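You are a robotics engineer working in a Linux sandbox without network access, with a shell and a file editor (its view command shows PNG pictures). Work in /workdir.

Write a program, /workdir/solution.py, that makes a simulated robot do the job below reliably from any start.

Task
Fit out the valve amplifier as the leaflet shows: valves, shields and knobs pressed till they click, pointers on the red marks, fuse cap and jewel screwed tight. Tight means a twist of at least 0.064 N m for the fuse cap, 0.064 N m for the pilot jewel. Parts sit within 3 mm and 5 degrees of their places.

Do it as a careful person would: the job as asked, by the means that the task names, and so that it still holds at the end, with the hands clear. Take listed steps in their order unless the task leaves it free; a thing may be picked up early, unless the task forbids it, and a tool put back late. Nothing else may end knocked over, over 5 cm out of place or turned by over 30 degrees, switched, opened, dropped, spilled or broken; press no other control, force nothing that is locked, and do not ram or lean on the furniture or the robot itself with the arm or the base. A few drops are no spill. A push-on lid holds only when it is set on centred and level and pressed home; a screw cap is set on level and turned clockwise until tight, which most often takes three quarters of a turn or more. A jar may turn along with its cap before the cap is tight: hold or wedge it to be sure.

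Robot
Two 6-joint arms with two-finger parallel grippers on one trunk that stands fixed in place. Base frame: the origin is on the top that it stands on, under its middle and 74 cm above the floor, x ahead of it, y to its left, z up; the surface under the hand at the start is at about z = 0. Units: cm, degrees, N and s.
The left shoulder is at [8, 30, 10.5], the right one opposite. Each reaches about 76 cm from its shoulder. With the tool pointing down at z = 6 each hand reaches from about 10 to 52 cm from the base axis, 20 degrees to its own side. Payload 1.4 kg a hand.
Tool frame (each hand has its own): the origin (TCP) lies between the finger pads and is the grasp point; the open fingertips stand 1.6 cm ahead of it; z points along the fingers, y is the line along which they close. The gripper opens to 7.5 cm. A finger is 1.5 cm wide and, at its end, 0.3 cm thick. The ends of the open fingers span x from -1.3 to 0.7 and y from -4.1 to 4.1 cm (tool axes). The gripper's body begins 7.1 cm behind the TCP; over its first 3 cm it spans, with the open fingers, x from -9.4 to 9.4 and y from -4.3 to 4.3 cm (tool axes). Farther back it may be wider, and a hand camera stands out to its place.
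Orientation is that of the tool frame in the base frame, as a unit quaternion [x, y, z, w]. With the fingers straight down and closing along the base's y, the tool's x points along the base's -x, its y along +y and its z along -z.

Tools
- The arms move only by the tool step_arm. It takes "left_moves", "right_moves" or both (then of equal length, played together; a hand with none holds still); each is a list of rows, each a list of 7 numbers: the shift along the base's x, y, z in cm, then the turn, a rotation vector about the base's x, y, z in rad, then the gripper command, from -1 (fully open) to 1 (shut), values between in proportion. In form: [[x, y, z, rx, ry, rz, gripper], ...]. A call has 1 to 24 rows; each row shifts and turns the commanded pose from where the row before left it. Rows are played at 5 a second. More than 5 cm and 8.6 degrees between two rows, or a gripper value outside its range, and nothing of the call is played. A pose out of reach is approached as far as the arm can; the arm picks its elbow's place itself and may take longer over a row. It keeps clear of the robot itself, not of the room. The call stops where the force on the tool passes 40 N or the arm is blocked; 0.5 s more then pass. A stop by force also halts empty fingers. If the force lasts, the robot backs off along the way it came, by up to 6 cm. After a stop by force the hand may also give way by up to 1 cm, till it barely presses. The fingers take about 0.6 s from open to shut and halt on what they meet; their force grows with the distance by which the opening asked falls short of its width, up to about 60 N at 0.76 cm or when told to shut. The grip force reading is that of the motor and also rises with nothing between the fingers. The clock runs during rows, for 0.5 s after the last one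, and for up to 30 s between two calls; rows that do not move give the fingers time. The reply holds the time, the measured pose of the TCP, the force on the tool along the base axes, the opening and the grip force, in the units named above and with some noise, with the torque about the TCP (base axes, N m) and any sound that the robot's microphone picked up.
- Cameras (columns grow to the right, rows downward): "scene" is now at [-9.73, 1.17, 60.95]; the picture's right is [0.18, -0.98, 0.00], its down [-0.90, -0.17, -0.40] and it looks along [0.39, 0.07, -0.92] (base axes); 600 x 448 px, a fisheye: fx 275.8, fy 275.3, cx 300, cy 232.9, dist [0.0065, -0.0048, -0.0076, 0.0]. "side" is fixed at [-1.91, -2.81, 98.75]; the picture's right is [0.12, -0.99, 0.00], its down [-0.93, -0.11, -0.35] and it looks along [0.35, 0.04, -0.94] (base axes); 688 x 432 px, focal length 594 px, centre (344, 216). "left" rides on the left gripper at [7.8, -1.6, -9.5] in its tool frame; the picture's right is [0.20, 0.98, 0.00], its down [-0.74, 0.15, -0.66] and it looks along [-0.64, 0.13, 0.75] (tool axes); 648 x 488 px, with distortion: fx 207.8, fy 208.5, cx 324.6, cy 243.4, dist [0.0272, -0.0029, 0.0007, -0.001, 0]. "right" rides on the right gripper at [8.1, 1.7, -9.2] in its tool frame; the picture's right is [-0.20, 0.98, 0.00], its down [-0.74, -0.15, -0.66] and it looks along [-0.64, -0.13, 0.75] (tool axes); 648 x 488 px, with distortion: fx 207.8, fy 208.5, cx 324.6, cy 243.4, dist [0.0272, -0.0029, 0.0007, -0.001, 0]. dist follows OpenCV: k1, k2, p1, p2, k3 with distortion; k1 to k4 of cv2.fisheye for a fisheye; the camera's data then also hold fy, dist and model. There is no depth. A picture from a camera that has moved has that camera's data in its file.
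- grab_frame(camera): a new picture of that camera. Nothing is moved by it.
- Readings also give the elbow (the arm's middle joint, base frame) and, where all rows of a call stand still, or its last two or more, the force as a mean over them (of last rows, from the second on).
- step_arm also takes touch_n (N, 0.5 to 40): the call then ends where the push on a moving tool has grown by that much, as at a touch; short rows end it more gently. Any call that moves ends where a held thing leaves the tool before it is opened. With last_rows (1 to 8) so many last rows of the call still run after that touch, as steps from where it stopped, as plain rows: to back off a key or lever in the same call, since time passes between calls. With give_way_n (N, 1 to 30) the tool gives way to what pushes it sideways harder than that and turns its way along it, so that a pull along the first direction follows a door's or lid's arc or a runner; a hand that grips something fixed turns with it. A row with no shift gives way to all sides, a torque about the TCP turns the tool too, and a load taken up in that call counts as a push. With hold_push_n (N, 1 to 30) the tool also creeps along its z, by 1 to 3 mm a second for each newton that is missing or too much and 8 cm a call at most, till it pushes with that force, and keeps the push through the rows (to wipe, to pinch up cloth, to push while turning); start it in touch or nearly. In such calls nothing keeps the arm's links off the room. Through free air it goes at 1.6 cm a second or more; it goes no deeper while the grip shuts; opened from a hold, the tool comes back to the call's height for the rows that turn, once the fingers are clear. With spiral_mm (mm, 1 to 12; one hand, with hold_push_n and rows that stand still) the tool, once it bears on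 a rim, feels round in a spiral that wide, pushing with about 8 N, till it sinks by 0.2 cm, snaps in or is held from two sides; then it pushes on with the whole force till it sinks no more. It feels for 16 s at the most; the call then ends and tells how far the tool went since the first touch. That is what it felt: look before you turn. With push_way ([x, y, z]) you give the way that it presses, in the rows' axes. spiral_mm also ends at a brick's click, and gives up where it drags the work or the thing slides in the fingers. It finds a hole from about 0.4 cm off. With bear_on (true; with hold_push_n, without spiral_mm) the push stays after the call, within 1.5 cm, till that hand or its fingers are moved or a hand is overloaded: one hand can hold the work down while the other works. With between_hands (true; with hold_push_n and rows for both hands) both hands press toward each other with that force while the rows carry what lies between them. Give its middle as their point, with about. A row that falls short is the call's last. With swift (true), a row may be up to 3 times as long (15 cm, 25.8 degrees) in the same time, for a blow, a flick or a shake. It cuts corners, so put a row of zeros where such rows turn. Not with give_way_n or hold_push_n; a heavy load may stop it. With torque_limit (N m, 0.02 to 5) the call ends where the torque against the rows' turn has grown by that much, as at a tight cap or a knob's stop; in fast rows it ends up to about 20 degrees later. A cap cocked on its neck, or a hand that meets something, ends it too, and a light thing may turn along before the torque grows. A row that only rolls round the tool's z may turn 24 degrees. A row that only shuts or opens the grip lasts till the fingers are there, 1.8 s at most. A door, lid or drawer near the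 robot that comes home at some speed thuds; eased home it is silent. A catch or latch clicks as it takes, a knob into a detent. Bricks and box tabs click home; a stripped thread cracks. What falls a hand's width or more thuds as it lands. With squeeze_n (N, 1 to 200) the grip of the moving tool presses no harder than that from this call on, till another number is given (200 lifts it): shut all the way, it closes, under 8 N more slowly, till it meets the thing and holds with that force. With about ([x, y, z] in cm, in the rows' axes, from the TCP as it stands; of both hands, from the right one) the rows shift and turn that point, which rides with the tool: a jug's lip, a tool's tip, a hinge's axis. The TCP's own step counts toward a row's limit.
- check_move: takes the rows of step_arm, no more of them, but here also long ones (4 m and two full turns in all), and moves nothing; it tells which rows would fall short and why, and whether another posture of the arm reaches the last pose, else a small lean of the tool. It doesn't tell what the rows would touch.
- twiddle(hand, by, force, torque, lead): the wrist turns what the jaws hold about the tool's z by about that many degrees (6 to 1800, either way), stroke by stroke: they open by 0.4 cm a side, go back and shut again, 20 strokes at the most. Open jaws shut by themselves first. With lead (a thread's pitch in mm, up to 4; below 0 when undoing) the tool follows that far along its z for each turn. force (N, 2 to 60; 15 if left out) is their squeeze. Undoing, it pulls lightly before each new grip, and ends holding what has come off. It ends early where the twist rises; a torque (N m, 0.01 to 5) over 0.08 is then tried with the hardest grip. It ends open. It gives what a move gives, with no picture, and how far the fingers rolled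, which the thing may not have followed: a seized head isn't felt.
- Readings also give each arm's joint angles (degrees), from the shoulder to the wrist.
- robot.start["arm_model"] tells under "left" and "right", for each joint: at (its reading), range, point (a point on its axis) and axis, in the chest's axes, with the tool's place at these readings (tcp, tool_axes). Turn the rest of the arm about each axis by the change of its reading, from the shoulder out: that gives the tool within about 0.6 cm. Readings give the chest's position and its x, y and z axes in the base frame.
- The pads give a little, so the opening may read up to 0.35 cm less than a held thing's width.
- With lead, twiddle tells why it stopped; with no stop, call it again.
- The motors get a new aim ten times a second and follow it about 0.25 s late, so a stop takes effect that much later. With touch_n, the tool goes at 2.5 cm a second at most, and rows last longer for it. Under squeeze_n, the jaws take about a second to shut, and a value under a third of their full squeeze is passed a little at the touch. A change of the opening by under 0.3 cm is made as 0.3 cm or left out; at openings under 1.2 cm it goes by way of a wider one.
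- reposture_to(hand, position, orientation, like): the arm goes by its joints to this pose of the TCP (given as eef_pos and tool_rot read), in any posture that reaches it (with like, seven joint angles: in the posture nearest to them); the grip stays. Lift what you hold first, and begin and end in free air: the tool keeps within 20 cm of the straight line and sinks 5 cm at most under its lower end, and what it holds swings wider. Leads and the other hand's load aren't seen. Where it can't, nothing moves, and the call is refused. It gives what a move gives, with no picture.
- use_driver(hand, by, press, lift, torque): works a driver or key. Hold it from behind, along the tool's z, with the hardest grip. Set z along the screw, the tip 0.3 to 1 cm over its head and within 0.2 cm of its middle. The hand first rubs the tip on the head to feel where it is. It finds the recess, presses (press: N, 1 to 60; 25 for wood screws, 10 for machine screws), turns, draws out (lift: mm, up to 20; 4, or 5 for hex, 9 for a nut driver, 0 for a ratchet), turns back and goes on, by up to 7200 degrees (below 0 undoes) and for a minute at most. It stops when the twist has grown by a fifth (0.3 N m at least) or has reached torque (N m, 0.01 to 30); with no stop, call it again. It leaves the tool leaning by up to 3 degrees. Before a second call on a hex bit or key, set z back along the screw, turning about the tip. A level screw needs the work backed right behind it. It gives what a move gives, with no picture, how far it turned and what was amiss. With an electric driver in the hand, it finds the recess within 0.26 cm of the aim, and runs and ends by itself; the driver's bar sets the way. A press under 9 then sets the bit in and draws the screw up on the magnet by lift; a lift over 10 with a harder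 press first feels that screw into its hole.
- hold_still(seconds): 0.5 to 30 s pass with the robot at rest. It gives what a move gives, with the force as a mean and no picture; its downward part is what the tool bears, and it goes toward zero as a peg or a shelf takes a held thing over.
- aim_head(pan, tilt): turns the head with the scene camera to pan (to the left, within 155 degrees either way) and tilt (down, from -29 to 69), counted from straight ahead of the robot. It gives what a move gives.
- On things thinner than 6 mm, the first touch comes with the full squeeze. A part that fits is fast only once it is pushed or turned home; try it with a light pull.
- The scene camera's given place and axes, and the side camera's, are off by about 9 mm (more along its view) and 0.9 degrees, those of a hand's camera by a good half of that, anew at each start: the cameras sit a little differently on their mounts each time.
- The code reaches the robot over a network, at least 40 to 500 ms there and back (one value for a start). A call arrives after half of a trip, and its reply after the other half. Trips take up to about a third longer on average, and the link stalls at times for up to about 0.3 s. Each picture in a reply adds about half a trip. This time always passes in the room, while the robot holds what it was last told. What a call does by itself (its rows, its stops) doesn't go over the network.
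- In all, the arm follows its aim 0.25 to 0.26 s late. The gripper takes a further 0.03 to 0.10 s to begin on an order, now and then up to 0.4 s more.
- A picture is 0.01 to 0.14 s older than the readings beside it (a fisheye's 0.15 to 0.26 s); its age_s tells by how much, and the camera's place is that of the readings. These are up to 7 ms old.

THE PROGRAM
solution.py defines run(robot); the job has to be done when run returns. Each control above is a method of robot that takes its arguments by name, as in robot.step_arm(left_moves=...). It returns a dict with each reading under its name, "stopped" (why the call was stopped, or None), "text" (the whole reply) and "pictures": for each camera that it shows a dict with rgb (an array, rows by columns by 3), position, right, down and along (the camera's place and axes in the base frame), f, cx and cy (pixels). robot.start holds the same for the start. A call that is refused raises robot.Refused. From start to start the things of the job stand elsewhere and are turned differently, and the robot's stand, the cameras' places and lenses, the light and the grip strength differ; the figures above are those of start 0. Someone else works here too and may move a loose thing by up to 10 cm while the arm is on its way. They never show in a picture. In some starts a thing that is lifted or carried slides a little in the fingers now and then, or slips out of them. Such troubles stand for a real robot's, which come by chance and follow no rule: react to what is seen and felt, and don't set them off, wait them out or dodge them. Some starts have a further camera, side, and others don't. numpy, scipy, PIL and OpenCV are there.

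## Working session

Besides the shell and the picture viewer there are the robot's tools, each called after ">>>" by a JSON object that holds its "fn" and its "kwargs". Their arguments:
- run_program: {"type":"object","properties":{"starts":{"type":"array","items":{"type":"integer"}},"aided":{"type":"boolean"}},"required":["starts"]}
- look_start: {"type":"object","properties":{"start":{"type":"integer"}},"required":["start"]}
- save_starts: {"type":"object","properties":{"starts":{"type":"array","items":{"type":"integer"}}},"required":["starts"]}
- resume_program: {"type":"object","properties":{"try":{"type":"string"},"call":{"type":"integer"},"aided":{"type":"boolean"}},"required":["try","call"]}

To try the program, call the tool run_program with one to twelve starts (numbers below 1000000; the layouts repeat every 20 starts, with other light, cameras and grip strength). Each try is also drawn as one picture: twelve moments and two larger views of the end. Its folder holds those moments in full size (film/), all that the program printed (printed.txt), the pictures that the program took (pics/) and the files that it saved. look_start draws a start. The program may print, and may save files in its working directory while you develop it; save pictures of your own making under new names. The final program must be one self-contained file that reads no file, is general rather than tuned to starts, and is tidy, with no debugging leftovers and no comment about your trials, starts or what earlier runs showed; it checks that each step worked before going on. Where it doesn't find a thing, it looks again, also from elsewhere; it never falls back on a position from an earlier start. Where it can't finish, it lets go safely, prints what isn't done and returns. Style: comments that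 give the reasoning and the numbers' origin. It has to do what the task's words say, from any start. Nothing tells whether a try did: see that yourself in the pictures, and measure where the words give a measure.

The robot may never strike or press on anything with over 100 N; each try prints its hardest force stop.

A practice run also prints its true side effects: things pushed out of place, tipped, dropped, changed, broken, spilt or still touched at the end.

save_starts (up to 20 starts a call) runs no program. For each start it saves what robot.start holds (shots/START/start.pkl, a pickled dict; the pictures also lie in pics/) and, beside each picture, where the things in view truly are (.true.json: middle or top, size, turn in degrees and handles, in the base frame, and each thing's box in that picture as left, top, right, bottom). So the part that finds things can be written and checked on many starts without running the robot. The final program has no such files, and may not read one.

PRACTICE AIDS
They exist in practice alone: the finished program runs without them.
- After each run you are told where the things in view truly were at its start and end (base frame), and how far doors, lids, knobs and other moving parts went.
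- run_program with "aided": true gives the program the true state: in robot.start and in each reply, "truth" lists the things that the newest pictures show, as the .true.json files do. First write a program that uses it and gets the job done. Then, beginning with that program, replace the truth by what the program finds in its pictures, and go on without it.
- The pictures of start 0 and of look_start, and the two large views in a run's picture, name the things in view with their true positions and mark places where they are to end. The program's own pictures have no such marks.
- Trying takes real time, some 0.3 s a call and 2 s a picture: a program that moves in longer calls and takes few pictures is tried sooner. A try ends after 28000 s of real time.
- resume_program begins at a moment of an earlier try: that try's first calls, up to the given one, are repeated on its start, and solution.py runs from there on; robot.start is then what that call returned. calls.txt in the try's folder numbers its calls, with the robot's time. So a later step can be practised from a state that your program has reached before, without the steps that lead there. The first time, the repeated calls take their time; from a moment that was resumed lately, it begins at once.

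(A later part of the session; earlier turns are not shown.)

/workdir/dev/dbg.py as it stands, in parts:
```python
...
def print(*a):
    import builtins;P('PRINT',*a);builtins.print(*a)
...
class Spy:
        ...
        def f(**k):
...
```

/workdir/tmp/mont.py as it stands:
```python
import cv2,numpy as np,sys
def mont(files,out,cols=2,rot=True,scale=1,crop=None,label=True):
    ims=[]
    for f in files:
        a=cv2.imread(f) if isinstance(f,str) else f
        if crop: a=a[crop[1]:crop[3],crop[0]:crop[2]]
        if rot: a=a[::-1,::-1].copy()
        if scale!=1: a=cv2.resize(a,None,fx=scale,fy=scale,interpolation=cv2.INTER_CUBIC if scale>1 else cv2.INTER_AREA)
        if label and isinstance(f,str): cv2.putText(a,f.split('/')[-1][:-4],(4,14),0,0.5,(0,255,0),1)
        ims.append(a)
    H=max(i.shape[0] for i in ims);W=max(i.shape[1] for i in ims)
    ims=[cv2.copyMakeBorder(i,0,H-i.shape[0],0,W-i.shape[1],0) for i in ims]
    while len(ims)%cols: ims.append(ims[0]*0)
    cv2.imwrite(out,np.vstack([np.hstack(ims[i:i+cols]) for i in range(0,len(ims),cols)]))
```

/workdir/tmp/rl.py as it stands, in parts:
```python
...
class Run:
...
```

View /workdir/runs/014_start30/film.png

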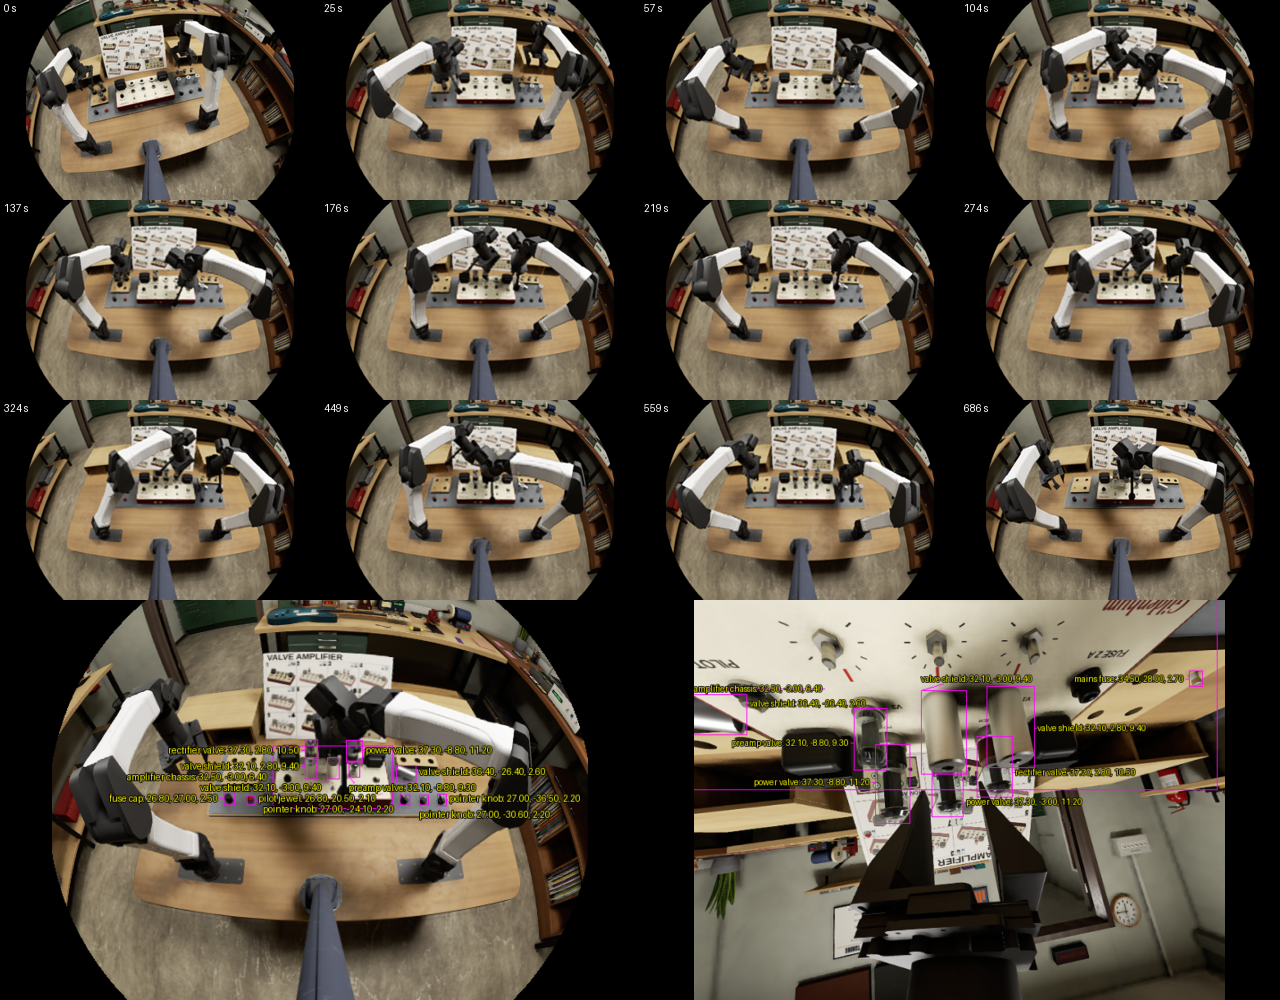

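```bash
cd /workdir && awk '$1>=215 && $1<=420' runs/014_start30/out.txt | grep -v "press \|settle" | cut -c1-330; cd tmp; cat > q21.py <<'EOF'
from rl import *
R=Run(sys.argv[1]);last=None
for l in R.log:
    if l['what']=='view':
        s=[(t[1].round(1).tolist(),t[3]) for t in l['truth'] if t[0]==sys.argv[2] and abs(t[1][1])>16]
        if s and l['n']<int(sys.argv[3]): print(l['n'],l['side'],l['clock'],s,[f[0][:3,3].round(0) for f in l['fingers']])
EOF
python3 q21.py 014_start30 "valve shield" 215 | tail -22
```

```text
  220  grasped True 126 3.2
  238    measure 134 marks [5, 15] score [ 0.45  0.46 -0.1   0.   -3.  ] at [ 4.92 -5.62  1.61] moved [ 0.08 -0.04 -0.06] tilt 0.8 yaw -60.5 | err [0.02 0.08 0.03] tilt 2 yaw -56.0
  246    measure 139 marks [5, 14] score [ 0.48  0.43 -0.1   0.   -3.  ] at [ 4.7  -5.93  1.82] moved [0.01 0.01 0.03] tilt 0.3 yaw -60.9 | err [-0.    0.07  0.04] tilt 2 yaw -57.0
  254    measure 144 marks [5, 15] score [ 0.35  0.5  -0.1   0.   -3.  ] at [ 4.67 -5.85  1.37] moved [ 0.01 -0.03 -0.03] tilt 0.6 yaw -60.5 | err [-0.13  0.05 -0.01] tilt 2 yaw -56.0
  262    measure 149 marks [5, 14] score [ 0.38  0.43 -0.1   0.   -3.  ] at [ 5.01 -5.91  1.35] moved [-0.   -0.03  0.04] tilt 0.7 yaw -60.9 | err [ 0.01 -0.01 -0.03] tilt 1 yaw -57.0
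  270    measure 154 marks [5, 14] score [ 0.51  0.45 -0.1   0.   -3.  ] at [ 5.08 -5.71  2.02] moved [ 0.02 -0.    0.01] tilt 0.6 yaw -60.5 | err [-0.02 -0.01  0.04] tilt 1 yaw -56.0
  274 PRINT Setback: the left arm can't reach [ 4.9 -5.9  7.8].
  274  recover 156 [(array([ 5.25, -6.17,  6.71]), 3.2), (array([  2.66, -23.86,   7.05]), 1.51)]
  274    truth left [('power valve', array([ 5.2 , -6.1 ,  1.28]), -56, 0), ('power valve', array([4.8 , 0.  , 0.08]), -52, 0), ('valve shield', array([  3.9 , -23.4 ,  -6.84]), 62, 90)]
  274    truth right [('power valve', array([ 5.2 , -6.1 ,  1.28]), -56, 0), ('power valve', array([4.8 , 0.  , 0.08]), -52, 0), ('valve shield', array([  3.9 , -23.4 ,  -6.84]), 62, 90)]
  274    truth scene [('power valve', array([ 5.2 , -6.1 ,  1.28]), -56, 0), ('power valve', array([4.8 , 0.  , 0.08]), -52, 0), ('valve shield', array([  3.9 , -23.4 ,  -6.84]), 62, 90)]
  274 == power valve (4.8, -5.8) call 159 cpu 52
  274  set_down 159 [ 8.44 31.27 -4.91] 0
  296  grasp left 25 -3 [ 8.44 31.27 -4.91]
  298    sight 169 marks [0] score 0.7 at [ 8.42 31.21 -4.94] moved [-0.02 -0.05 -0.03] tilt 0.0 yaw 0.0 | err [-0.08  0.21 -0.12] tilt 0 yaw 4.0
  302    sight 172 marks [0] score 0.7 at [ 8.4  31.09 -4.94] moved [-0.02 -0.12  0.  ] tilt 0.0 yaw 0.0 | err [-0.1   0.09 -0.12] tilt 0 yaw 4.0
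  309  grasped True 175 3.17
  324    measure 182 marks [5, 15] score [0.41 0.46 0.1  0.   0.  ] at [ 4.69 -5.7   1.95] moved [ 0.06 -0.03 -0.04] tilt 1.6 yaw -60.6 | err [-0.01  0.1  -0.03] tilt 2 yaw -53.0
  332    measure 187 marks [5, 15] score [0.32 0.45 0.1  0.   0.  ] at [ 4.79 -5.77  1.13] moved [-0.01  0.02 -0.01] tilt 0.5 yaw -60.8 | err [-0.01  0.03  0.05] tilt 0 yaw -53.0
  341    ! 195 step_arm ['heard: snap']
  347    check 200 marks [5, 5] score 0.58 at [ 4.79 -5.79  0.04] moved [-0.01  0.01 -0.04] tilt 0.0 yaw -0.0 | err [-0.01  0.01 -0.04] tilt 0 yaw -53.0
  347 == preamp valve (-0.4, 5.8) call 200 cpu 59
  347  grasp right 40 5 [  9.19 -23.48  -5.4 ]
  350    sight 202 marks [0] score 0.58 at [  9.06 -23.5   -5.27] moved [-0.12 -0.01  0.13] tilt 0.0 yaw -0.0 | err [0.06 0.   0.1 ] tilt 0 yaw 0.0
  350   has left 202 valve shield [  1.44 -27.65  -5.4 ] [  3.9  -23.4   -6.84]
  367 survey 211 [4, 14, 19] pointer knob [ -5.7 -21.1] 0.78; pointer knob [ -5.7 -33.6] 0.73; pointer knob [ -5.7 -27.4] 0.73; shield [  1.5 -33.9] 0.69; preamp [  9.2 -28.6] 0.67; preamp [  9.2 -33.6] 0.64; preamp [  9.3 -23.5] 0.64; shield [  1.4 -21.4] 0.59; ~fuse cap [ -6.  -33.3] 0.48; ~fuse [  9.4 -33.5] 0.43; ~fuse [  8.
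  367  grasped False 211 7.49
  367  grasp right 40 5 [  9.31 -23.53  -5.4 ]
  375    sight 213 marks [0] score 0.63 at [  9.08 -23.26  -5.29] moved [-0.23  0.27  0.11] tilt 0.0 yaw -0.0 | err [0.08 0.24 0.08] tilt 0 yaw 0.0
  379    sight 216 marks [0] score 0.53 at [  9.02 -23.24  -5.32] moved [-0.05  0.02 -0.03] tilt 0.0 yaw -0.0 | err [0.02 0.26 0.05] tilt 0 yaw 0.0
  385  grasped True 219 1.98
  400    measure 226 marks [15, 33] score [ 0.49  0.33  0.   -0.2   0.  ] at [-0.41  5.76  1.55] moved [-0.01 -0.05 -0.28] tilt 0.7 yaw 30.2 | err [-0.01 -0.04  0.02] tilt 0 yaw 25.0
  406    measure 230 marks [14, 33] score [ 0.37  0.24  0.   -0.2   0.  ] at [-0.35  5.78  1.  ] moved [ 0.02  0.   -0.  ] tilt 0.3 yaw 30.0 | err [ 0.05 -0.02 -0.03] tilt 0 yaw 25.0
  413    ! 236 step_arm ['heard: snap', 'stopped in row 2 (right hand): the force on the tool passed its limit at 40 N (the readings are from after the stop); the commanded pose is now the me']
  418    check 241 marks [18, 33] score 0.59 at [-0.42  5.79  0.1 ] moved [-0.02 -0.01 -0.03] tilt 0.0 yaw 0.0 | err [-0.02 -0.01 -0.03] tilt 0 yaw 25.0
  418 == preamp valve (-0.4, 0.0) call 241 cpu 69
  418  grasp right 40 -3 [  9.18 -28.56  -5.4 ]
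139 left 245.9 [([1.4, -21.4, -5.4], 0), ([3.9, -23.4, -6.8], 90), ([1.5, -33.9, -5.4], 0)] [array([ 5., -6.,  7.]), array([  3., -24.,   7.])]
143 right 254.0 [([1.4, -21.4, -5.4], 0), ([3.9, -23.4, -6.8], 90), ([1.5, -33.9, -5.4], 0)] [array([  3., -24.,   7.]), array([ 5., -6.,  7.])]
144 left 254.0 [([1.4, -21.4, -5.4], 0), ([3.9, -23.4, -6.8], 90), ([1.5, -33.9, -5.4], 0)] [array([ 5., -6.,  7.]), array([  3., -24.,   7.])]
148 right 262.1 [([1.4, -21.4, -5.4], 0), ([3.9, -23.4, -6.8], 90), ([1.5, -33.9, -5.4], 0)] [array([  3., -24.,   7.]), array([ 5., -6.,  7.])]
149 left 262.1 [([1.4, -21.4, -5.4], 0), ([3.9, -23.4, -6.8], 90), ([1.5, -33.9, -5.4], 0)] [array([ 5., -6.,  7.]), array([  3., -24.,   7.])]
153 right 270.3 [([1.4, -21.4, -5.4], 0), ([3.9, -23.4, -6.8], 90), ([1.5, -33.9, -5.4], 0)] [array([  3., -24.,   7.]), array([ 5., -6.,  7.])]
154 left 270.3 [([1.4, -21.4, -5.4], 0), ([3.9, -23.4, -6.8], 90), ([1.5, -33.9, -5.4], 0)] [array([ 5., -6.,  7.]), array([  3., -24.,   7.])]
156 left 273.8 [([1.4, -21.4, -5.4], 0), ([3.9, -23.4, -6.8], 90), ([1.5, -33.9, -5.4], 0)] [array([ 5., -6.,  7.]), array([  3., -24.,   7.])]
169 left 297.8 [([1.4, -21.4, -5.4], 0), ([3.9, -23.4, -6.8], 90), ([1.5, -33.9, -5.4], 0)] [array([ 9., 31.,  7.]), array([  3., -24.,   7.])]
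172 left 302.1 [([1.4, -21.4, -5.4], 0), ([3.9, -23.4, -6.8], 90), ([1.5, -33.9, -5.4], 0)] [array([ 8., 31.,  7.]), array([  3., -24.,   7.])]
181 right 323.6 [([1.4, -21.4, -5.4], 0), ([3.9, -23.4, -6.8], 90), ([1.5, -33.9, -5.4], 0)] [array([  3., -24.,   7.]), array([ 5., -6.,  7.])]
182 left 323.6 [([1.4, -21.4, -5.4], 0), ([3.9, -23.4, -6.8], 90), ([1.5, -33.9, -5.4], 0)] [array([ 5., -6.,  7.]), array([  3., -24.,   7.])]
186 right 331.6 [([1.4, -21.4, -5.4], 0), ([3.9, -23.4, -6.8], 90), ([1.5, -33.9, -5.4], 0)] [array([  3., -24.,   7.]), array([ 5., -6.,  7.])]
187 left 331.6 [([1.4, -21.4, -5.4], 0), ([3.9, -23.4, -6.8], 90), ([1.5, -33.9, -5.4], 0)] [array([ 5., -6.,  7.]), array([  3., -24.,   7.])]
189 left 335.0 [([1.4, -21.4, -5.4], 0), ([3.9, -23.4, -6.8], 90), ([1.5, -33.9, -5.4], 0)] [array([ 5., -6.,  6.]), array([  3., -24.,   7.])]
199 right 347.4 [([1.4, -21.4, -5.4], 0), ([3.9, -23.4, -6.8], 90), ([1.5, -33.9, -5.4], 0)] [array([  3., -24.,   7.]), array([ 5., -6., 13.])]
200 left 347.4 [([1.4, -21.4, -5.4], 0), ([3.9, -23.4, -6.8], 90), ([1.5, -33.9, -5.4], 0)] [array([ 5., -6., 13.]), array([  3., -24.,   7.])]
202 right 350.0 [([1.4, -21.4, -5.4], 0), ([3.9, -23.4, -6.8], 90), ([1.5, -33.9, -5.4], 0)] [array([  9., -23.,   4.]), array([ 5., -6., 13.])]
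207 right 360.5 [([1.4, -21.4, -5.4], 0), ([3.9, -23.4, -6.8], 90), ([1.5, -33.9, -5.4], 0)] [array([ -2., -19.,   8.]), array([-1., 26.,  9.])]
209 right 364.3 [([1.4, -21.4, -5.4], 0), ([3.9, -23.4, -6.8], 90), ([1.5, -33.9, -5.4], 0)] [array([ -3., -27.,   8.]), array([-1., 26.,  9.])]
211 right 366.7 [([1.4, -21.4, -5.4], 0), ([3.9, -23.4, -6.8], 90), ([1.5, -33.9, -5.4], 0)] [array([ -1., -34.,   8.]), array([-1., 26.,  9.])]
213 right 374.6 [([1.4, -21.4, -5.4], 0), ([3.9, -23.4, -6.8], 90), ([1.5, -33.9, -5.4], 0)] [array([  9., -24.,   4.]), array([-1., 26.,  9.])]
```

```bash
cd /workdir/tmp; python3 q21.py 014_start30 "valve shield" 140 | tail -16; awk '$1<=238' ../runs/014_start30/out.txt | grep -v "press \|settle" | cut -c1-200 | tail -22; grep -h "!" ../runs/014_start*/out.txt | grep -v "heard: snap'\]\|torque grew" | cut -c1-200
```

```text
90 left 163.1 [([1.4, -21.4, -5.4], 0), ([3.9, -23.4, -6.8], 90), ([1.5, -33.9, -5.4], 0)] [array([5., 0., 8.]), array([  1., -15.,   9.])]
94 right 171.4 [([1.4, -21.4, -5.4], 0), ([3.9, -23.4, -6.8], 90), ([1.5, -33.9, -5.4], 0)] [array([  1., -15.,   9.]), array([ 5., -0.,  8.])]
95 left 171.4 [([1.4, -21.4, -5.4], 0), ([3.9, -23.4, -6.8], 90), ([1.5, -33.9, -5.4], 0)] [array([ 5., -0.,  8.]), array([  1., -15.,   9.])]
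98 right 177.6 [([1.4, -21.4, -5.4], 0), ([3.9, -23.4, -6.8], 90), ([1.5, -33.9, -5.4], 0)] [array([  1., -15.,   9.]), array([ 5., -0.,  8.])]
99 left 177.6 [([1.4, -21.4, -5.4], 0), ([3.9, -23.4, -6.8], 90), ([1.5, -33.9, -5.4], 0)] [array([5., 0., 8.]), array([  1., -15.,   9.])]
103 right 186.0 [([1.4, -21.4, -5.4], 0), ([3.9, -23.4, -6.8], 90), ([1.5, -33.9, -5.4], 0)] [array([  1., -15.,   9.]), array([ 5., -0.,  8.])]
104 left 186.0 [([1.4, -21.4, -5.4], 0), ([3.9, -23.4, -6.8], 90), ([1.5, -33.9, -5.4], 0)] [array([ 5., -0.,  8.]), array([  1., -15.,   9.])]
106 left 189.5 [([1.4, -21.4, -5.4], 0), ([3.9, -23.4, -6.8], 90), ([1.5, -33.9, -5.4], 0)] [array([ 5., -0.,  7.]), array([  1., -15.,  10.])]
116 right 201.8 [([1.4, -21.4, -5.4], 0), ([3.9, -23.4, -6.8], 90), ([1.5, -33.9, -5.4], 0)] [array([  1., -15.,  10.]), array([ 5., -0., 14.])]
117 left 201.8 [([1.4, -21.4, -5.4], 0), ([3.9, -23.4, -6.8], 90), ([1.5, -33.9, -5.4], 0)] [array([ 5., -0., 14.]), array([  1., -15.,  10.])]
119 left 207.6 [([1.4, -21.4, -5.4], 0), ([3.9, -23.4, -6.8], 90), ([1.5, -33.9, -5.4], 0)] [array([ 9., 31.,  9.]), array([  1., -15.,  10.])]
123 left 213.9 [([1.4, -21.4, -5.4], 0), ([3.9, -23.4, -6.8], 90), ([1.5, -33.9, -5.4], 0)] [array([ 9., 31.,  7.]), array([  1., -15.,  10.])]
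133 right 237.8 [([1.4, -21.4, -5.4], 0), ([3.9, -23.4, -6.8], 90), ([1.5, -33.9, -5.4], 0)] [array([  3., -24.,   7.]), array([ 5., -6.,  7.])]
134 left 237.8 [([1.4, -21.4, -5.4], 0), ([3.9, -23.4, -6.8], 90), ([1.5, -33.9, -5.4], 0)] [array([ 5., -6.,  7.]), array([  3., -24.,   7.])]
138 right 245.9 [([1.4, -21.4, -5.4], 0), ([3.9, -23.4, -6.8], 90), ([1.5, -33.9, -5.4], 0)] [array([  3., -24.,   7.]), array([ 5., -6.,  7.])]
139 left 245.9 [([1.4, -21.4, -5.4], 0), ([3.9, -23.4, -6.8], 90), ([1.5, -33.9, -5.4], 0)] [array([ 5., -6.,  7.]), array([  3., -24.,   7.])]
  108    measure 56 marks [38, 40] score [ 0.72  0.58 -0.1   0.1   0.  ] at [4.8  5.78 1.48] moved [-0.    0.02  0.01] tilt 0.3 yaw -60.9 | err [ 0.    0.08 -0.  ] tilt 0 yaw -54.0
  118    ! 64 step_arm ['heard: snap']
  123    check 69 marks [36, 39] score 0.64 at [4.78 5.82 0.09] moved [-0.02  0.02  0.01] tilt 0.0 yaw 0.0 | err [-0.02  0.02  0.01] tilt 0 yaw -53.0
  123 == power valve (4.8, 0.0) call 69 cpu 26
  123  grasp left 25 -4 [ 8.64 24.49 -4.82]
  128    sight 71 marks [0] score 0.64 at [ 8.51 24.7  -4.91] moved [-0.13  0.21 -0.09] tilt 0.0 yaw -0.0 | err [ 0.01  0.2  -0.09] tilt 0 yaw 0.0
  134    sight 75 marks [0] score 0.69 at [ 8.47 24.46 -4.96] moved [-0.04 -0.25 -0.04] tilt 0.0 yaw -0.0 | err [-0.03 -0.04 -0.14] tilt 0 yaw 0.0
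  140  grasped True 78 3.2
  155    measure 85 marks [11, 25] score [0.59 0.64 0.   0.   0.  ] at [ 4.69 -0.04  2.16] moved [ 0.04  0.02 -0.04] tilt 0.2 yaw -56.2 | err [-0.01 -0.04 -0.02] tilt 0 yaw -52.0
  163    measure 90 marks [11, 24] score [0.55 0.53 0.   0.   0.  ] at [5.06 0.2  1.72] moved [-0.04  0.03  0.  ] tilt 0.5 yaw -56.0 | err [-0.04 -0.   -0.06] tilt 1 yaw -52.0
  171    measure 95 marks [11, 25] score [0.61 0.59 0.   0.   0.  ] at [ 4.73 -0.19  1.61] moved [0.01 0.   0.  ] tilt 0.1 yaw -56.4 | err [ 0.03  0.01 -0.07] tilt 0 yaw -52.0
  178    measure 99 marks [11, 25] score [0.57 0.56 0.   0.   0.  ] at [4.96 0.12 1.49] moved [-0.   -0.   -0.01] tilt 0.2 yaw -55.9 | err [-0.04  0.02 -0.09] tilt 0 yaw -52.0
  186    measure 104 marks [10, 26] score [0.58 0.58 0.   0.   0.  ] at [ 4.65 -0.14  1.52] moved [-0.    0.01  0.  ] tilt 0.1 yaw -56.7 | err [ 0.05  0.06 -0.06] tilt 0 yaw -53.0
  196    ! 112 step_arm ['heard: snap']
  202    check 117 marks [10, 15] score 0.69 at [4.79 0.01 0.04] moved [-0.01  0.01 -0.04] tilt 0.0 yaw -0.0 | err [-0.01  0.01 -0.04] tilt 0 yaw -52.0
  202 == power valve (4.8, -5.8) call 117 cpu 39
  202  grasp left 25 -4 [ 8.51 30.97 -4.82]
  208    sight 119 marks [0] score 0.72 at [ 8.5  31.25 -4.9 ] moved [-0.01  0.28 -0.08] tilt 0.0 yaw 0.0 | err [ 0.    0.25 -0.08] tilt 0 yaw 0.0
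  214    sight 123 marks [0] score 0.68 at [ 8.44 31.27 -4.91] moved [-0.06  0.02 -0.  ] tilt 0.0 yaw 0.0 | err [-0.06  0.27 -0.09] tilt 0 yaw 0.0
  220  grasped True 126 3.2
  238    measure 134 marks [5, 15] score [ 0.45  0.46 -0.1   0.   -3.  ] at [ 4.92 -5.62  1.61] moved [ 0.08 -0.04 -0.06] tilt 0.8 yaw -60.5 | err [0.02 0.08 0.03] tilt 2 yaw -56.0

  407    ! 234 step_arm ['stopped in row 2 (right hand): the arm was blocked; the commanded pose is now the measured one']
 1069    ! 602 step_arm ['the left tool went since the first touch: [0.04, 0.03, -0.38]']
  457    ! 263 step_arm ['stopped in row 2 (right hand): the arm was blocked; the commanded pose is now the measured one']
  904    ! 537 step_arm ['the left tool went since the first touch: [0.23, 0.09, -0.65]', 'stopped in row 1 (left hand): it sank and bears again, or is held from two sides; the commanded pose is now t
  941    ! 559 step_arm ['the left tool went since the first touch: [-0.14, 0.11, -0.53]', 'stopped in row 1 (left hand): it sank and bears again, or is held from two sides; the commanded pose is now 
 1532    ! 861 step_arm ['the right tool went since the first touch: [0.01, -0.03, -0.81]', 'stopped in row 1 (right hand): it sank and bears again, or is held from two sides; the commanded pose is no
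  207    ! 109 step_arm ['heard: snap', 'stopped in row 2 (left hand): the force on the tool passed its limit at 40 N (the readings are from after the stop); the commanded pose is now the mea']
 1043    ! 565 step_arm ['the left tool went since the first touch: [-0.13, -0.21, -0.57]', 'stopped in row 1 (left hand): it sank and bears again, or is held from two sides; the commanded pose is now
  345    ! 162 step_arm ['the left tool went since the first touch: [0.01, -0.02, -0.41]']
 1498    ! 722 step_arm ['the right tool went since the first touch: [0.04, -0.03, 0.0]']
 1632    ! 793 step_arm ['the right tool went since the first touch: [0.0, 0.02, 0.0]']
  363    ! 208 step_arm ['stopped in row 2 (right hand): the arm was blocked; the commanded pose is now the measured one']
  440    ! 261 step_arm ['the left forearm leant on something, up to 29 N']
 1192    ! 680 step_arm ['the left tool went since the first touch: [0.0, 0.03, -0.41]']
 1499    ! 834 step_arm ['the right tool went since the first touch: [-0.07, -0.04, -0.83]', 'stopped in row 1 (right hand): it sank and bears again, or is held from two sides; the commanded pose is n
 1551    ! 868 step_arm ['the right tool went since the first touch: [-0.02, 0.08, -0.8]', 'stopped in row 1 (right hand): it sank and bears again, or is held from two sides; the commanded pose is now
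  676    ! 408 step_arm ['the left tool went since the first touch: [0.18, -0.12, -0.66]', 'stopped in row 1 (left hand): it sank and bears again, or is held from two sides; the commanded pose is now 
  948    ! 534 step_arm ['the left tool went since the first touch: [-0.07, -0.02, -0.44]']
 1272    ! 713 step_arm ['the right tool went since the first touch: [-0.08, -0.04, -0.86]', 'stopped in row 1 (right hand): it sank and bears again, or is held from two sides; the commanded pose is n
  413    ! 236 step_arm ['heard: snap', 'stopped in row 2 (right hand): the force on the tool passed its limit at 40 N (the readings are from after the stop); the commanded pose is now the me']
  270    ! 141 step_arm ['heard: snap', 'stopped in row 2 (left hand): the force on the tool passed its limit at 40 N (the readings are from after the stop); the commanded pose is now the mea']
```

```bash
cd /workdir/tmp; python3 q21.py 014_start30 "valve shield" 91 | head -30; echo; awk '$1<=108' ../runs/014_start30/out.txt | cut -c1-250
```

```text
6 left 9.5 [([1.5, -21.5, -5.4], 0), ([1.5, -27.7, -5.4], 0), ([1.5, -33.9, -5.4], 0)] [array([0., 8., 9.]), array([  6., -26.,  11.])]
8 left 12.4 [([1.5, -21.5, -5.4], 0), ([1.5, -27.7, -5.4], 0), ([1.5, -33.9, -5.4], 0)] [array([-2.,  5.,  8.]), array([  6., -26.,  11.])]
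10 left 16.3 [([1.5, -21.5, -5.4], 0), ([1.5, -27.7, -5.4], 0), ([1.5, -33.9, -5.4], 0)] [array([-2.,  4.,  8.]), array([  6., -26.,  11.])]
12 left 19.0 [([1.5, -21.5, -5.4], 0), ([1.5, -27.7, -5.4], 0), ([1.5, -33.9, -5.4], 0)] [array([-5.,  2.,  7.]), array([  7., -26.,  11.])]
14 left 21.0 [([1.5, -21.5, -5.4], 0), ([1.5, -27.7, -5.4], 0), ([1.5, -33.9, -5.4], 0)] [array([-1.,  2.,  6.]), array([  6., -26.,  11.])]
16 left 25.1 [([1.5, -21.5, -5.4], 0), ([1.5, -27.7, -5.4], 0), ([1.5, -33.9, -5.4], 0)] [array([-2., 19.,  8.]), array([  6., -26.,  11.])]
18 left 28.7 [([1.5, -21.5, -5.4], 0), ([1.5, -27.7, -5.4], 0), ([1.5, -33.9, -5.4], 0)] [array([-3., 27.,  8.]), array([  6., -26.,  11.])]
20 left 31.1 [([1.5, -21.5, -5.4], 0), ([1.5, -27.7, -5.4], 0), ([1.5, -33.9, -5.4], 0)] [array([ 0., 34.,  8.]), array([  6., -26.,  11.])]
22 right 41.3 [([1.5, -21.5, -5.4], 0), ([1.5, -27.7, -5.4], 0), ([1.5, -33.9, -5.4], 0)] [array([-2., -8., 10.]), array([-0., 34.,  8.])]
24 right 44.1 [([1.5, -21.5, -5.4], 0), ([1.5, -27.7, -5.4], 0), ([1.5, -33.9, -5.4], 0)] [array([-1., -4.,  8.]), array([-0., 34.,  8.])]
26 right 48.5 [([1.5, -21.5, -5.4], 0), ([1.5, -27.7, -5.4], 0), ([1.5, -33.9, -5.4], 0)] [array([-2., -4.,  8.]), array([-0., 34.,  8.])]
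28 right 51.3 [([1.5, -21.5, -5.4], 0), ([1.5, -27.7, -5.4], 0), ([1.5, -33.9, -5.4], 0)] [array([-5., -2.,  7.]), array([-0., 34.,  8.])]
30 right 53.2 [([1.5, -21.5, -5.4], 0), ([1.5, -27.7, -5.4], 0), ([1.5, -33.9, -5.4], 0)] [array([-1., -2.,  6.]), array([-0., 34.,  8.])]
32 right 57.4 [([1.5, -21.5, -5.4], 0), ([1.5, -27.7, -5.4], 0), ([1.5, -33.9, -5.4], 0)] [array([ -2., -19.,   8.]), array([-0., 34.,  8.])]
34 right 61.1 [([1.5, -21.5, -5.4], 0), ([1.5, -27.7, -5.4], 0), ([1.5, -33.9, -5.4], 0)] [array([ -3., -27.,   8.]), array([-0., 34.,  8.])]
36 right 63.5 [([1.5, -21.5, -5.4], 0), ([1.5, -27.7, -5.4], 0), ([1.5, -33.9, -5.4], 0)] [array([ -1., -34.,   8.]), array([-0., 34.,  8.])]
38 left 74.0 [([1.5, -21.5, -5.4], 0), ([1.5, -27.7, -5.4], 0), ([1.5, -33.9, -5.4], 0)] [array([ 2., 25.,  7.]), array([ -1., -34.,   8.])]
41 left 78.3 [([1.5, -21.5, -5.4], 0), ([1.5, -27.7, -5.4], 0), ([1.5, -33.9, -5.4], 0)] [array([ 2., 24.,  5.]), array([ -0., -34.,   8.])]
50 right 99.5 [([1.4, -21.4, -5.4], 0), ([3.9, -23.4, -6.8], 90), ([1.5, -33.9, -5.4], 0)] [array([-6., -9.,  7.]), array([5., 6., 8.])]
51 left 99.5 [([1.4, -21.4, -5.4], 0), ([3.9, -23.4, -6.8], 90), ([1.5, -33.9, -5.4], 0)] [array([5., 6., 8.]), array([-6., -9.,  7.])]
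55 right 107.7 [([1.4, -21.4, -5.4], 0), ([3.9, -23.4, -6.8], 90), ([1.5, -33.9, -5.4], 0)] [array([-6., -9.,  7.]), array([5., 6., 7.])]
56 left 107.7 [([1.4, -21.4, -5.4], 0), ([3.9, -23.4, -6.8], 90), ([1.5, -33.9, -5.4], 0)] [array([5., 6., 7.]), array([-6., -9.,  7.])]
58 left 111.4 [([1.4, -21.4, -5.4], 0), ([3.9, -23.4, -6.8], 90), ([1.5, -33.9, -5.4], 0)] [array([5., 6., 7.]), array([-6., -9.,  7.])]
68 right 123.1 [([1.4, -21.4, -5.4], 0), ([3.9, -23.4, -6.8], 90), ([1.5, -33.9, -5.4], 0)] [array([-6., -9.,  7.]), array([ 5.,  6., 12.])]
69 left 123.1 [([1.4, -21.4, -5.4], 0), ([3.9, -23.4, -6.8], 90), ([1.5, -33.9, -5.4], 0)] [array([ 5.,  6., 12.]), array([-6., -9.,  7.])]
71 left 127.6 [([1.4, -21.4, -5.4], 0), ([3.9, -23.4, -6.8], 90), ([1.5, -33.9, -5.4], 0)] [array([ 9., 24.,  9.]), array([-6., -9.,  7.])]
75 left 133.9 [([1.4, -21.4, -5.4], 0), ([3.9, -23.4, -6.8], 90), ([1.5, -33.9, -5.4], 0)] [array([ 9., 25.,  7.]), array([-6., -9.,  7.])]
84 right 154.9 [([1.4, -21.4, -5.4], 0), ([3.9, -23.4, -6.8], 90), ([1.5, -33.9, -5.4], 0)] [array([  1., -15.,   9.]), array([ 5., -0.,  8.])]
85 left 154.9 [([1.4, -21.4, -5.4], 0), ([3.9, -23.4, -6.8], 90), ([1.5, -33.9, -5.4], 0)] [array([ 5., -0.,  8.]), array([  1., -15.,   9.])]
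89 right 163.1 [([1.4, -21.4, -5.4], 0), ([3.9, -23.4, -6.8], 90), ([1.5, -33.9, -5.4], 0)] [array([  1., -15.,   9.]), array([ 5., -0.,  8.])]

   31 survey 20 [6, 13, 15] fuse cap [-5.7 30.1] 0.78; rectifier [ 2.  24.5] 0.68; pilot jewel [-5.6 23.3] 0.62; power [ 8.5 31. ] 0.61; power [ 8.6 24.5] 0.60; fuse [ 1.9 30.9] 0.58; ~rectifier [ 8.3 30.8] 0.46
   64 survey 36 [5, 14, 18] pointer knob [ -5.7 -21.1] 0.79; pointer knob [ -5.7 -33.6] 0.74; pointer knob [ -5.7 -27.4] 0.72; preamp [  9.1 -28.5] 0.68; shield [  1.4 -33.8] 0.68; shield [  1.4 -21.5] 0.68; preamp [  9.3 -33.6] 0.67; shield [  1.4 -
   64 == rectifier valve (4.8, 5.8) call 36 cpu 19
   64  grasp left 20 -7 [ 2.02 24.48 -4.82]
   74    sight 38 marks [6] score 0.73 at [ 2.02 24.48 -4.83] moved [ 0.01 -0.   -0.01] tilt 0.0 yaw -0.0 | err [ 0.02 -0.02 -0.01] tilt 0 yaw 0.0
   78     settle x2 [-0.02 -0.06  0.17] lead [ 0.24  0.4   0.29 -0.41 -0.29 -0.36]
   78    sight 41 marks [6] score 0.78 at [ 2.04 24.47 -4.86] moved [ 0.02 -0.01 -0.03] tilt 0.0 yaw -0.0 | err [ 0.04 -0.03 -0.04] tilt 0 yaw 0.0
   84  grasped True 44 3.17
  100     settle x2 [-0.02 -0.04 -0.15] lead [ 0.19 -0.81  0.64 -0.77 -0.48 -0.52]
  100    measure 51 marks [37, 39] score [ 0.61  0.62 -0.1   0.    0.  ] at [4.86 6.03 2.36] moved [-0.01  0.12  0.03] tilt 0.9 yaw -60.5 | err [ 0.06  0.13 -0.02] tilt 1 yaw -53.0
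  108     settle x3 [-0.07 -0.03  0.01] lead [ 0.15 -1.    0.53 -0.7  -0.53  0.34]
  108    measure 56 marks [38, 40] score [ 0.72  0.58 -0.1   0.1   0.  ] at [4.8  5.78 1.48] moved [-0.    0.02  0.01] tilt 0.3 yaw -60.9 | err [ 0.    0.08 -0.  ] tilt 0 yaw -54.0
```

```bash
cd /workdir; awk '$1>=325 && $1<=470' runs/014_start28/out.txt | cut -c1-210
```

```text
  335     settle x2 [ 0.07 -0.09 -0.04] lead [-0.34  0.96  0.31 -0.86 -0.37  0.44]
  335    measure 187 marks [26, 28] score [ 0.15  0.58 -0.2   0.    9.  ] at [-0.29  5.75  1.96] moved [0.05 0.01 0.01] tilt 0.7 yaw 25.5 | err [-0.39 -0.15 -0.07] tilt 9 yaw 19.0
  341     settle x2 [-0.04  0.03  0.03] lead [ 0.27  0.81  0.32 -0.77  0.44 -0.01]
  341    measure 191 marks [25, 30] score [ 0.16  0.57 -0.2   0.    9.  ] at [-0.4   5.69  1.14] moved [-0.08 -0.03  0.02] tilt 0.5 yaw 25.0 | err [-0.5  -0.21 -0.09] tilt 8 yaw 18.0
  349     settle x3 [ 0.02 -0.04  0.04] lead [ 0.42  0.89  0.28 -0.7   0.62 -0.14]
  349    measure 196 marks [25, 29] score [ 0.25  0.57 -0.2   0.    9.  ] at [-0.38  5.76  1.12] moved [ 0.02 -0.   -0.03] tilt 0.1 yaw 25.6 | err [-0.48 -0.24 -0.11] tilt 9 yaw 19.0
  353     press 8 [-0.18  5.76  0.56] [-1.3 -1.1  6.8] 1.97 0
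  354     press 11 [-0.25  5.69  0.49] [-1.6 -3.5 11.1] 1.97 0
  355     press 14 [-0.28  5.58  0.4 ] [-0.5  0.1 15.2] 1.97 0
  356     press 17 [-0.33  5.53  0.27] [-0.5 -1.7 17.3] 1.97 0
  357     press 20 [-0.42  5.31 -0.23] [ 0.6 -1.7 18.5] 1.97 0
  358     press 23 [-0.32  5.19 -0.28] [-0.5 -0.7 24.9] 1.97 0
  359     press 26 [-0.31  5.11 -0.32] [-1.1 -0.1 27.6] 1.97 0
  360     press 29 [-0.25  5.03 -0.38] [-1.1 -0.5 31.3] 1.97 0
  361     press 32 [-0.23  4.96 -0.42] [-0.2 -0.7 35.3] 1.97 0
  363    ! 208 step_arm ['stopped in row 2 (right hand): the arm was blocked; the commanded pose is now the measured one']
  363     press 35 [0.45 6.35 0.84] [1.1 1.7 0.5] 1.97 0
  365 PRINT Setback: the preamp valve doesn't click.
  365  recover 210 [(array([-2.54, 19.9 ,  6.3 ]), 1.5), (array([-0.29,  5.82,  5.13]), 1.97)]
  365    truth left [('preamp valve', array([0.  , 6.  , 1.43]), 18, 9), ('preamp valve', array([  9.  , -28.5 ,  -5.37]), 0, 0), ('preamp valve', array([  9.  , -33.5 ,  -5.37]), 0, 0)]
  365    truth right [('preamp valve', array([0.  , 6.  , 1.43]), 18, 9), ('preamp valve', array([  9.  , -28.5 ,  -5.37]), 0, 0), ('preamp valve', array([  9.  , -33.5 ,  -5.37]), 0, 0)]
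  365    truth scene [('preamp valve', array([0.  , 6.  , 1.43]), 18, 9), ('preamp valve', array([  9.  , -28.5 ,  -5.37]), 0, 0)]
  366 == preamp valve (-0.4, 5.8) call 214 cpu 58
  376     settle x2 [ 0.12 -0.1  -0.02] lead [ 0.18  0.39  0.45 -0.62 -0.1   0.13]
  376    measure 220 marks [18, 28] score [ 0.2   0.59 -0.2   0.    9.  ] at [-0.21  5.7   1.97] moved [0.07 0.05 0.  ] tilt 0.1 yaw 25.5 | err [-0.41 -0.2  -0.06] tilt 9 yaw 18.0
  383     settle x3 [-0.08  0.14 -0.01] lead [-0.03  0.94 -0.05 -0.28  0.62 -0.1 ]
  383    measure 225 marks [18, 31] score [ 0.28  0.49 -0.2   0.    9.  ] at [-0.72  6.    1.1 ] moved [-0.02 -0.02 -0.02] tilt 0.1 yaw 26.0 | err [-0.42 -0.2  -0.13] tilt 9 yaw 19.0
  391     settle x3 [-0.04 -0.01  0.04] lead [ 0.33  0.43  0.4  -0.47 -0.19  0.49]
  391    measure 230 marks [18, 29] score [ 0.16  0.56 -0.2   0.    9.  ] at [-0.31  5.69  1.18] moved [-0.03 -0.    0.01] tilt 0.2 yaw 25.2 | err [-0.41 -0.21 -0.05] tilt 9 yaw 18.0
  397     settle x2 [-0.04  0.02 -0.04] lead [ 0.36  0.59  0.31 -0.45 -0.24 -0.29]
  397    measure 234 marks [17, 31] score [ 0.22  0.53 -0.2   0.    9.  ] at [-0.45  5.81  1.07] moved [ 0.02 -0.   -0.  ] tilt 0.2 yaw 25.7 | err [-0.45 -0.19 -0.16] tilt 9 yaw 18.0
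  409     settle x2 [-0.   0.1 -0. ] lead [-0.16  0.58  0.2  -0.28  0.23 -0.37]
  409    measure 242 marks [29, 27] score [ 0.18  0.6  -0.2   0.    9.  ] at [-0.68  5.98  2.01] moved [-0.04 -0.    0.02] tilt 0.2 yaw 26.2 | err [-0.48 -0.22 -0.12] tilt 9 yaw 19.0
  417     settle x3 [ 0.09 -0.05 -0.04] lead [ 0.33  0.59  0.34 -0.42  0.72  0.64]
  417    measure 247 marks [28, 28] score [ 0.08  0.6  -0.2   0.    9.  ] at [-0.15  5.59  1.09] moved [-0.01 -0.02  0.01] tilt 0.3 yaw 25.3 | err [-0.45 -0.21 -0.14] tilt 8 yaw 18.0
  425     settle x3 [-0.04  0.08  0.02] lead [ 0.42  0.67  0.18 -0.44  0.65 -0.37]
  425    measure 252 marks [28, 29] score [ 0.12  0.57 -0.2   0.    9.  ] at [-0.43  5.91  1.12] moved [0.03 0.02 0.01] tilt 0.8 yaw 25.7 | err [-0.43 -0.19 -0.11] tilt 9 yaw 18.0
  432     settle x3 [ 0.    0.03 -0.04] lead [ 0.43  0.73  0.13 -0.25  0.62  0.67]
  432    measure 257 marks [28, 30] score [ 0.13  0.59 -0.2   0.    9.  ] at [-0.37  5.8   1.06] moved [ 0.04  0.02 -0.01] tilt 0.3 yaw 25.7 | err [-0.47 -0.2  -0.07] tilt 8 yaw 18.0
  440    ! 261 step_arm ['the left forearm leant on something, up to 29 N']
  442     settle x1 [-0.01  0.11 -0.09] lead [ 0.43  0.73  0.13 -0.25  0.62  0.67]
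  442    measure 264 marks [23, 28] score [ 0.5   0.44  0.4  -0.2   9.  ] at [0.08 6.14 1.77] moved [ 0.51  0.23 -0.11] tilt 1.1 yaw 25.1 | err [ 0.08  0.04 -0.16] tilt 7 yaw 17.0
  446     settle x1 [ 0.01 -0.01 -0.08] lead [ 0.43  0.73  0.13 -0.25  0.62  0.67]
  446    measure 267 marks [22, 33] score [ 0.46  0.42  0.4  -0.2   9.  ] at [-0.51  5.71  1.01] moved [-0.08 -0.04 -0.01] tilt 0.4 yaw 25.7 | err [ 0.09  0.01 -0.22] tilt 7 yaw 18.0
  453     settle x3 [ 0.03 -0.05 -0.11] lead [ 0.4   0.73  0.32 -0.52  0.65 -0.27]
  453    measure 272 marks [22, 33] score [ 0.41  0.43  0.4  -0.2   9.  ] at [-0.37  5.77  1.01] moved [-0. -0.  0.] tilt 0.3 yaw 25.5 | err [ 0.03  0.07 -0.22] tilt 8 yaw 18.0
  458     press 8 [-0.51  5.64  0.23] [0.  0.4 8.8] 1.97 0
  459     press 11 [-0.42  5.51 -0.  ] [-1.7 -0.6 12.1] 1.97 0
  460    ! 277 step_arm ['heard: snap']
  460     press 14 [-0.41  5.37 -0.37] [-1.1  0.2 16.2] 1.97 1
  461     press 0 [-0.36  5.73 -0.13] [-2.1 -2.1  2. ] 1.97 1
  465    check 282 marks [22, 29] score 0.5 at [-0.56  5.77  0.14] moved [-0.16 -0.03  0.01] tilt 0.0 yaw -0.0 | err [ 0.04 -0.03  0.01] tilt 5 yaw 17.0
  465 == preamp valve (-0.4, 0.0) call 282 cpu 75
  465  grasp right 40 -3 [  9.18 -28.55  -5.4 ]
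```

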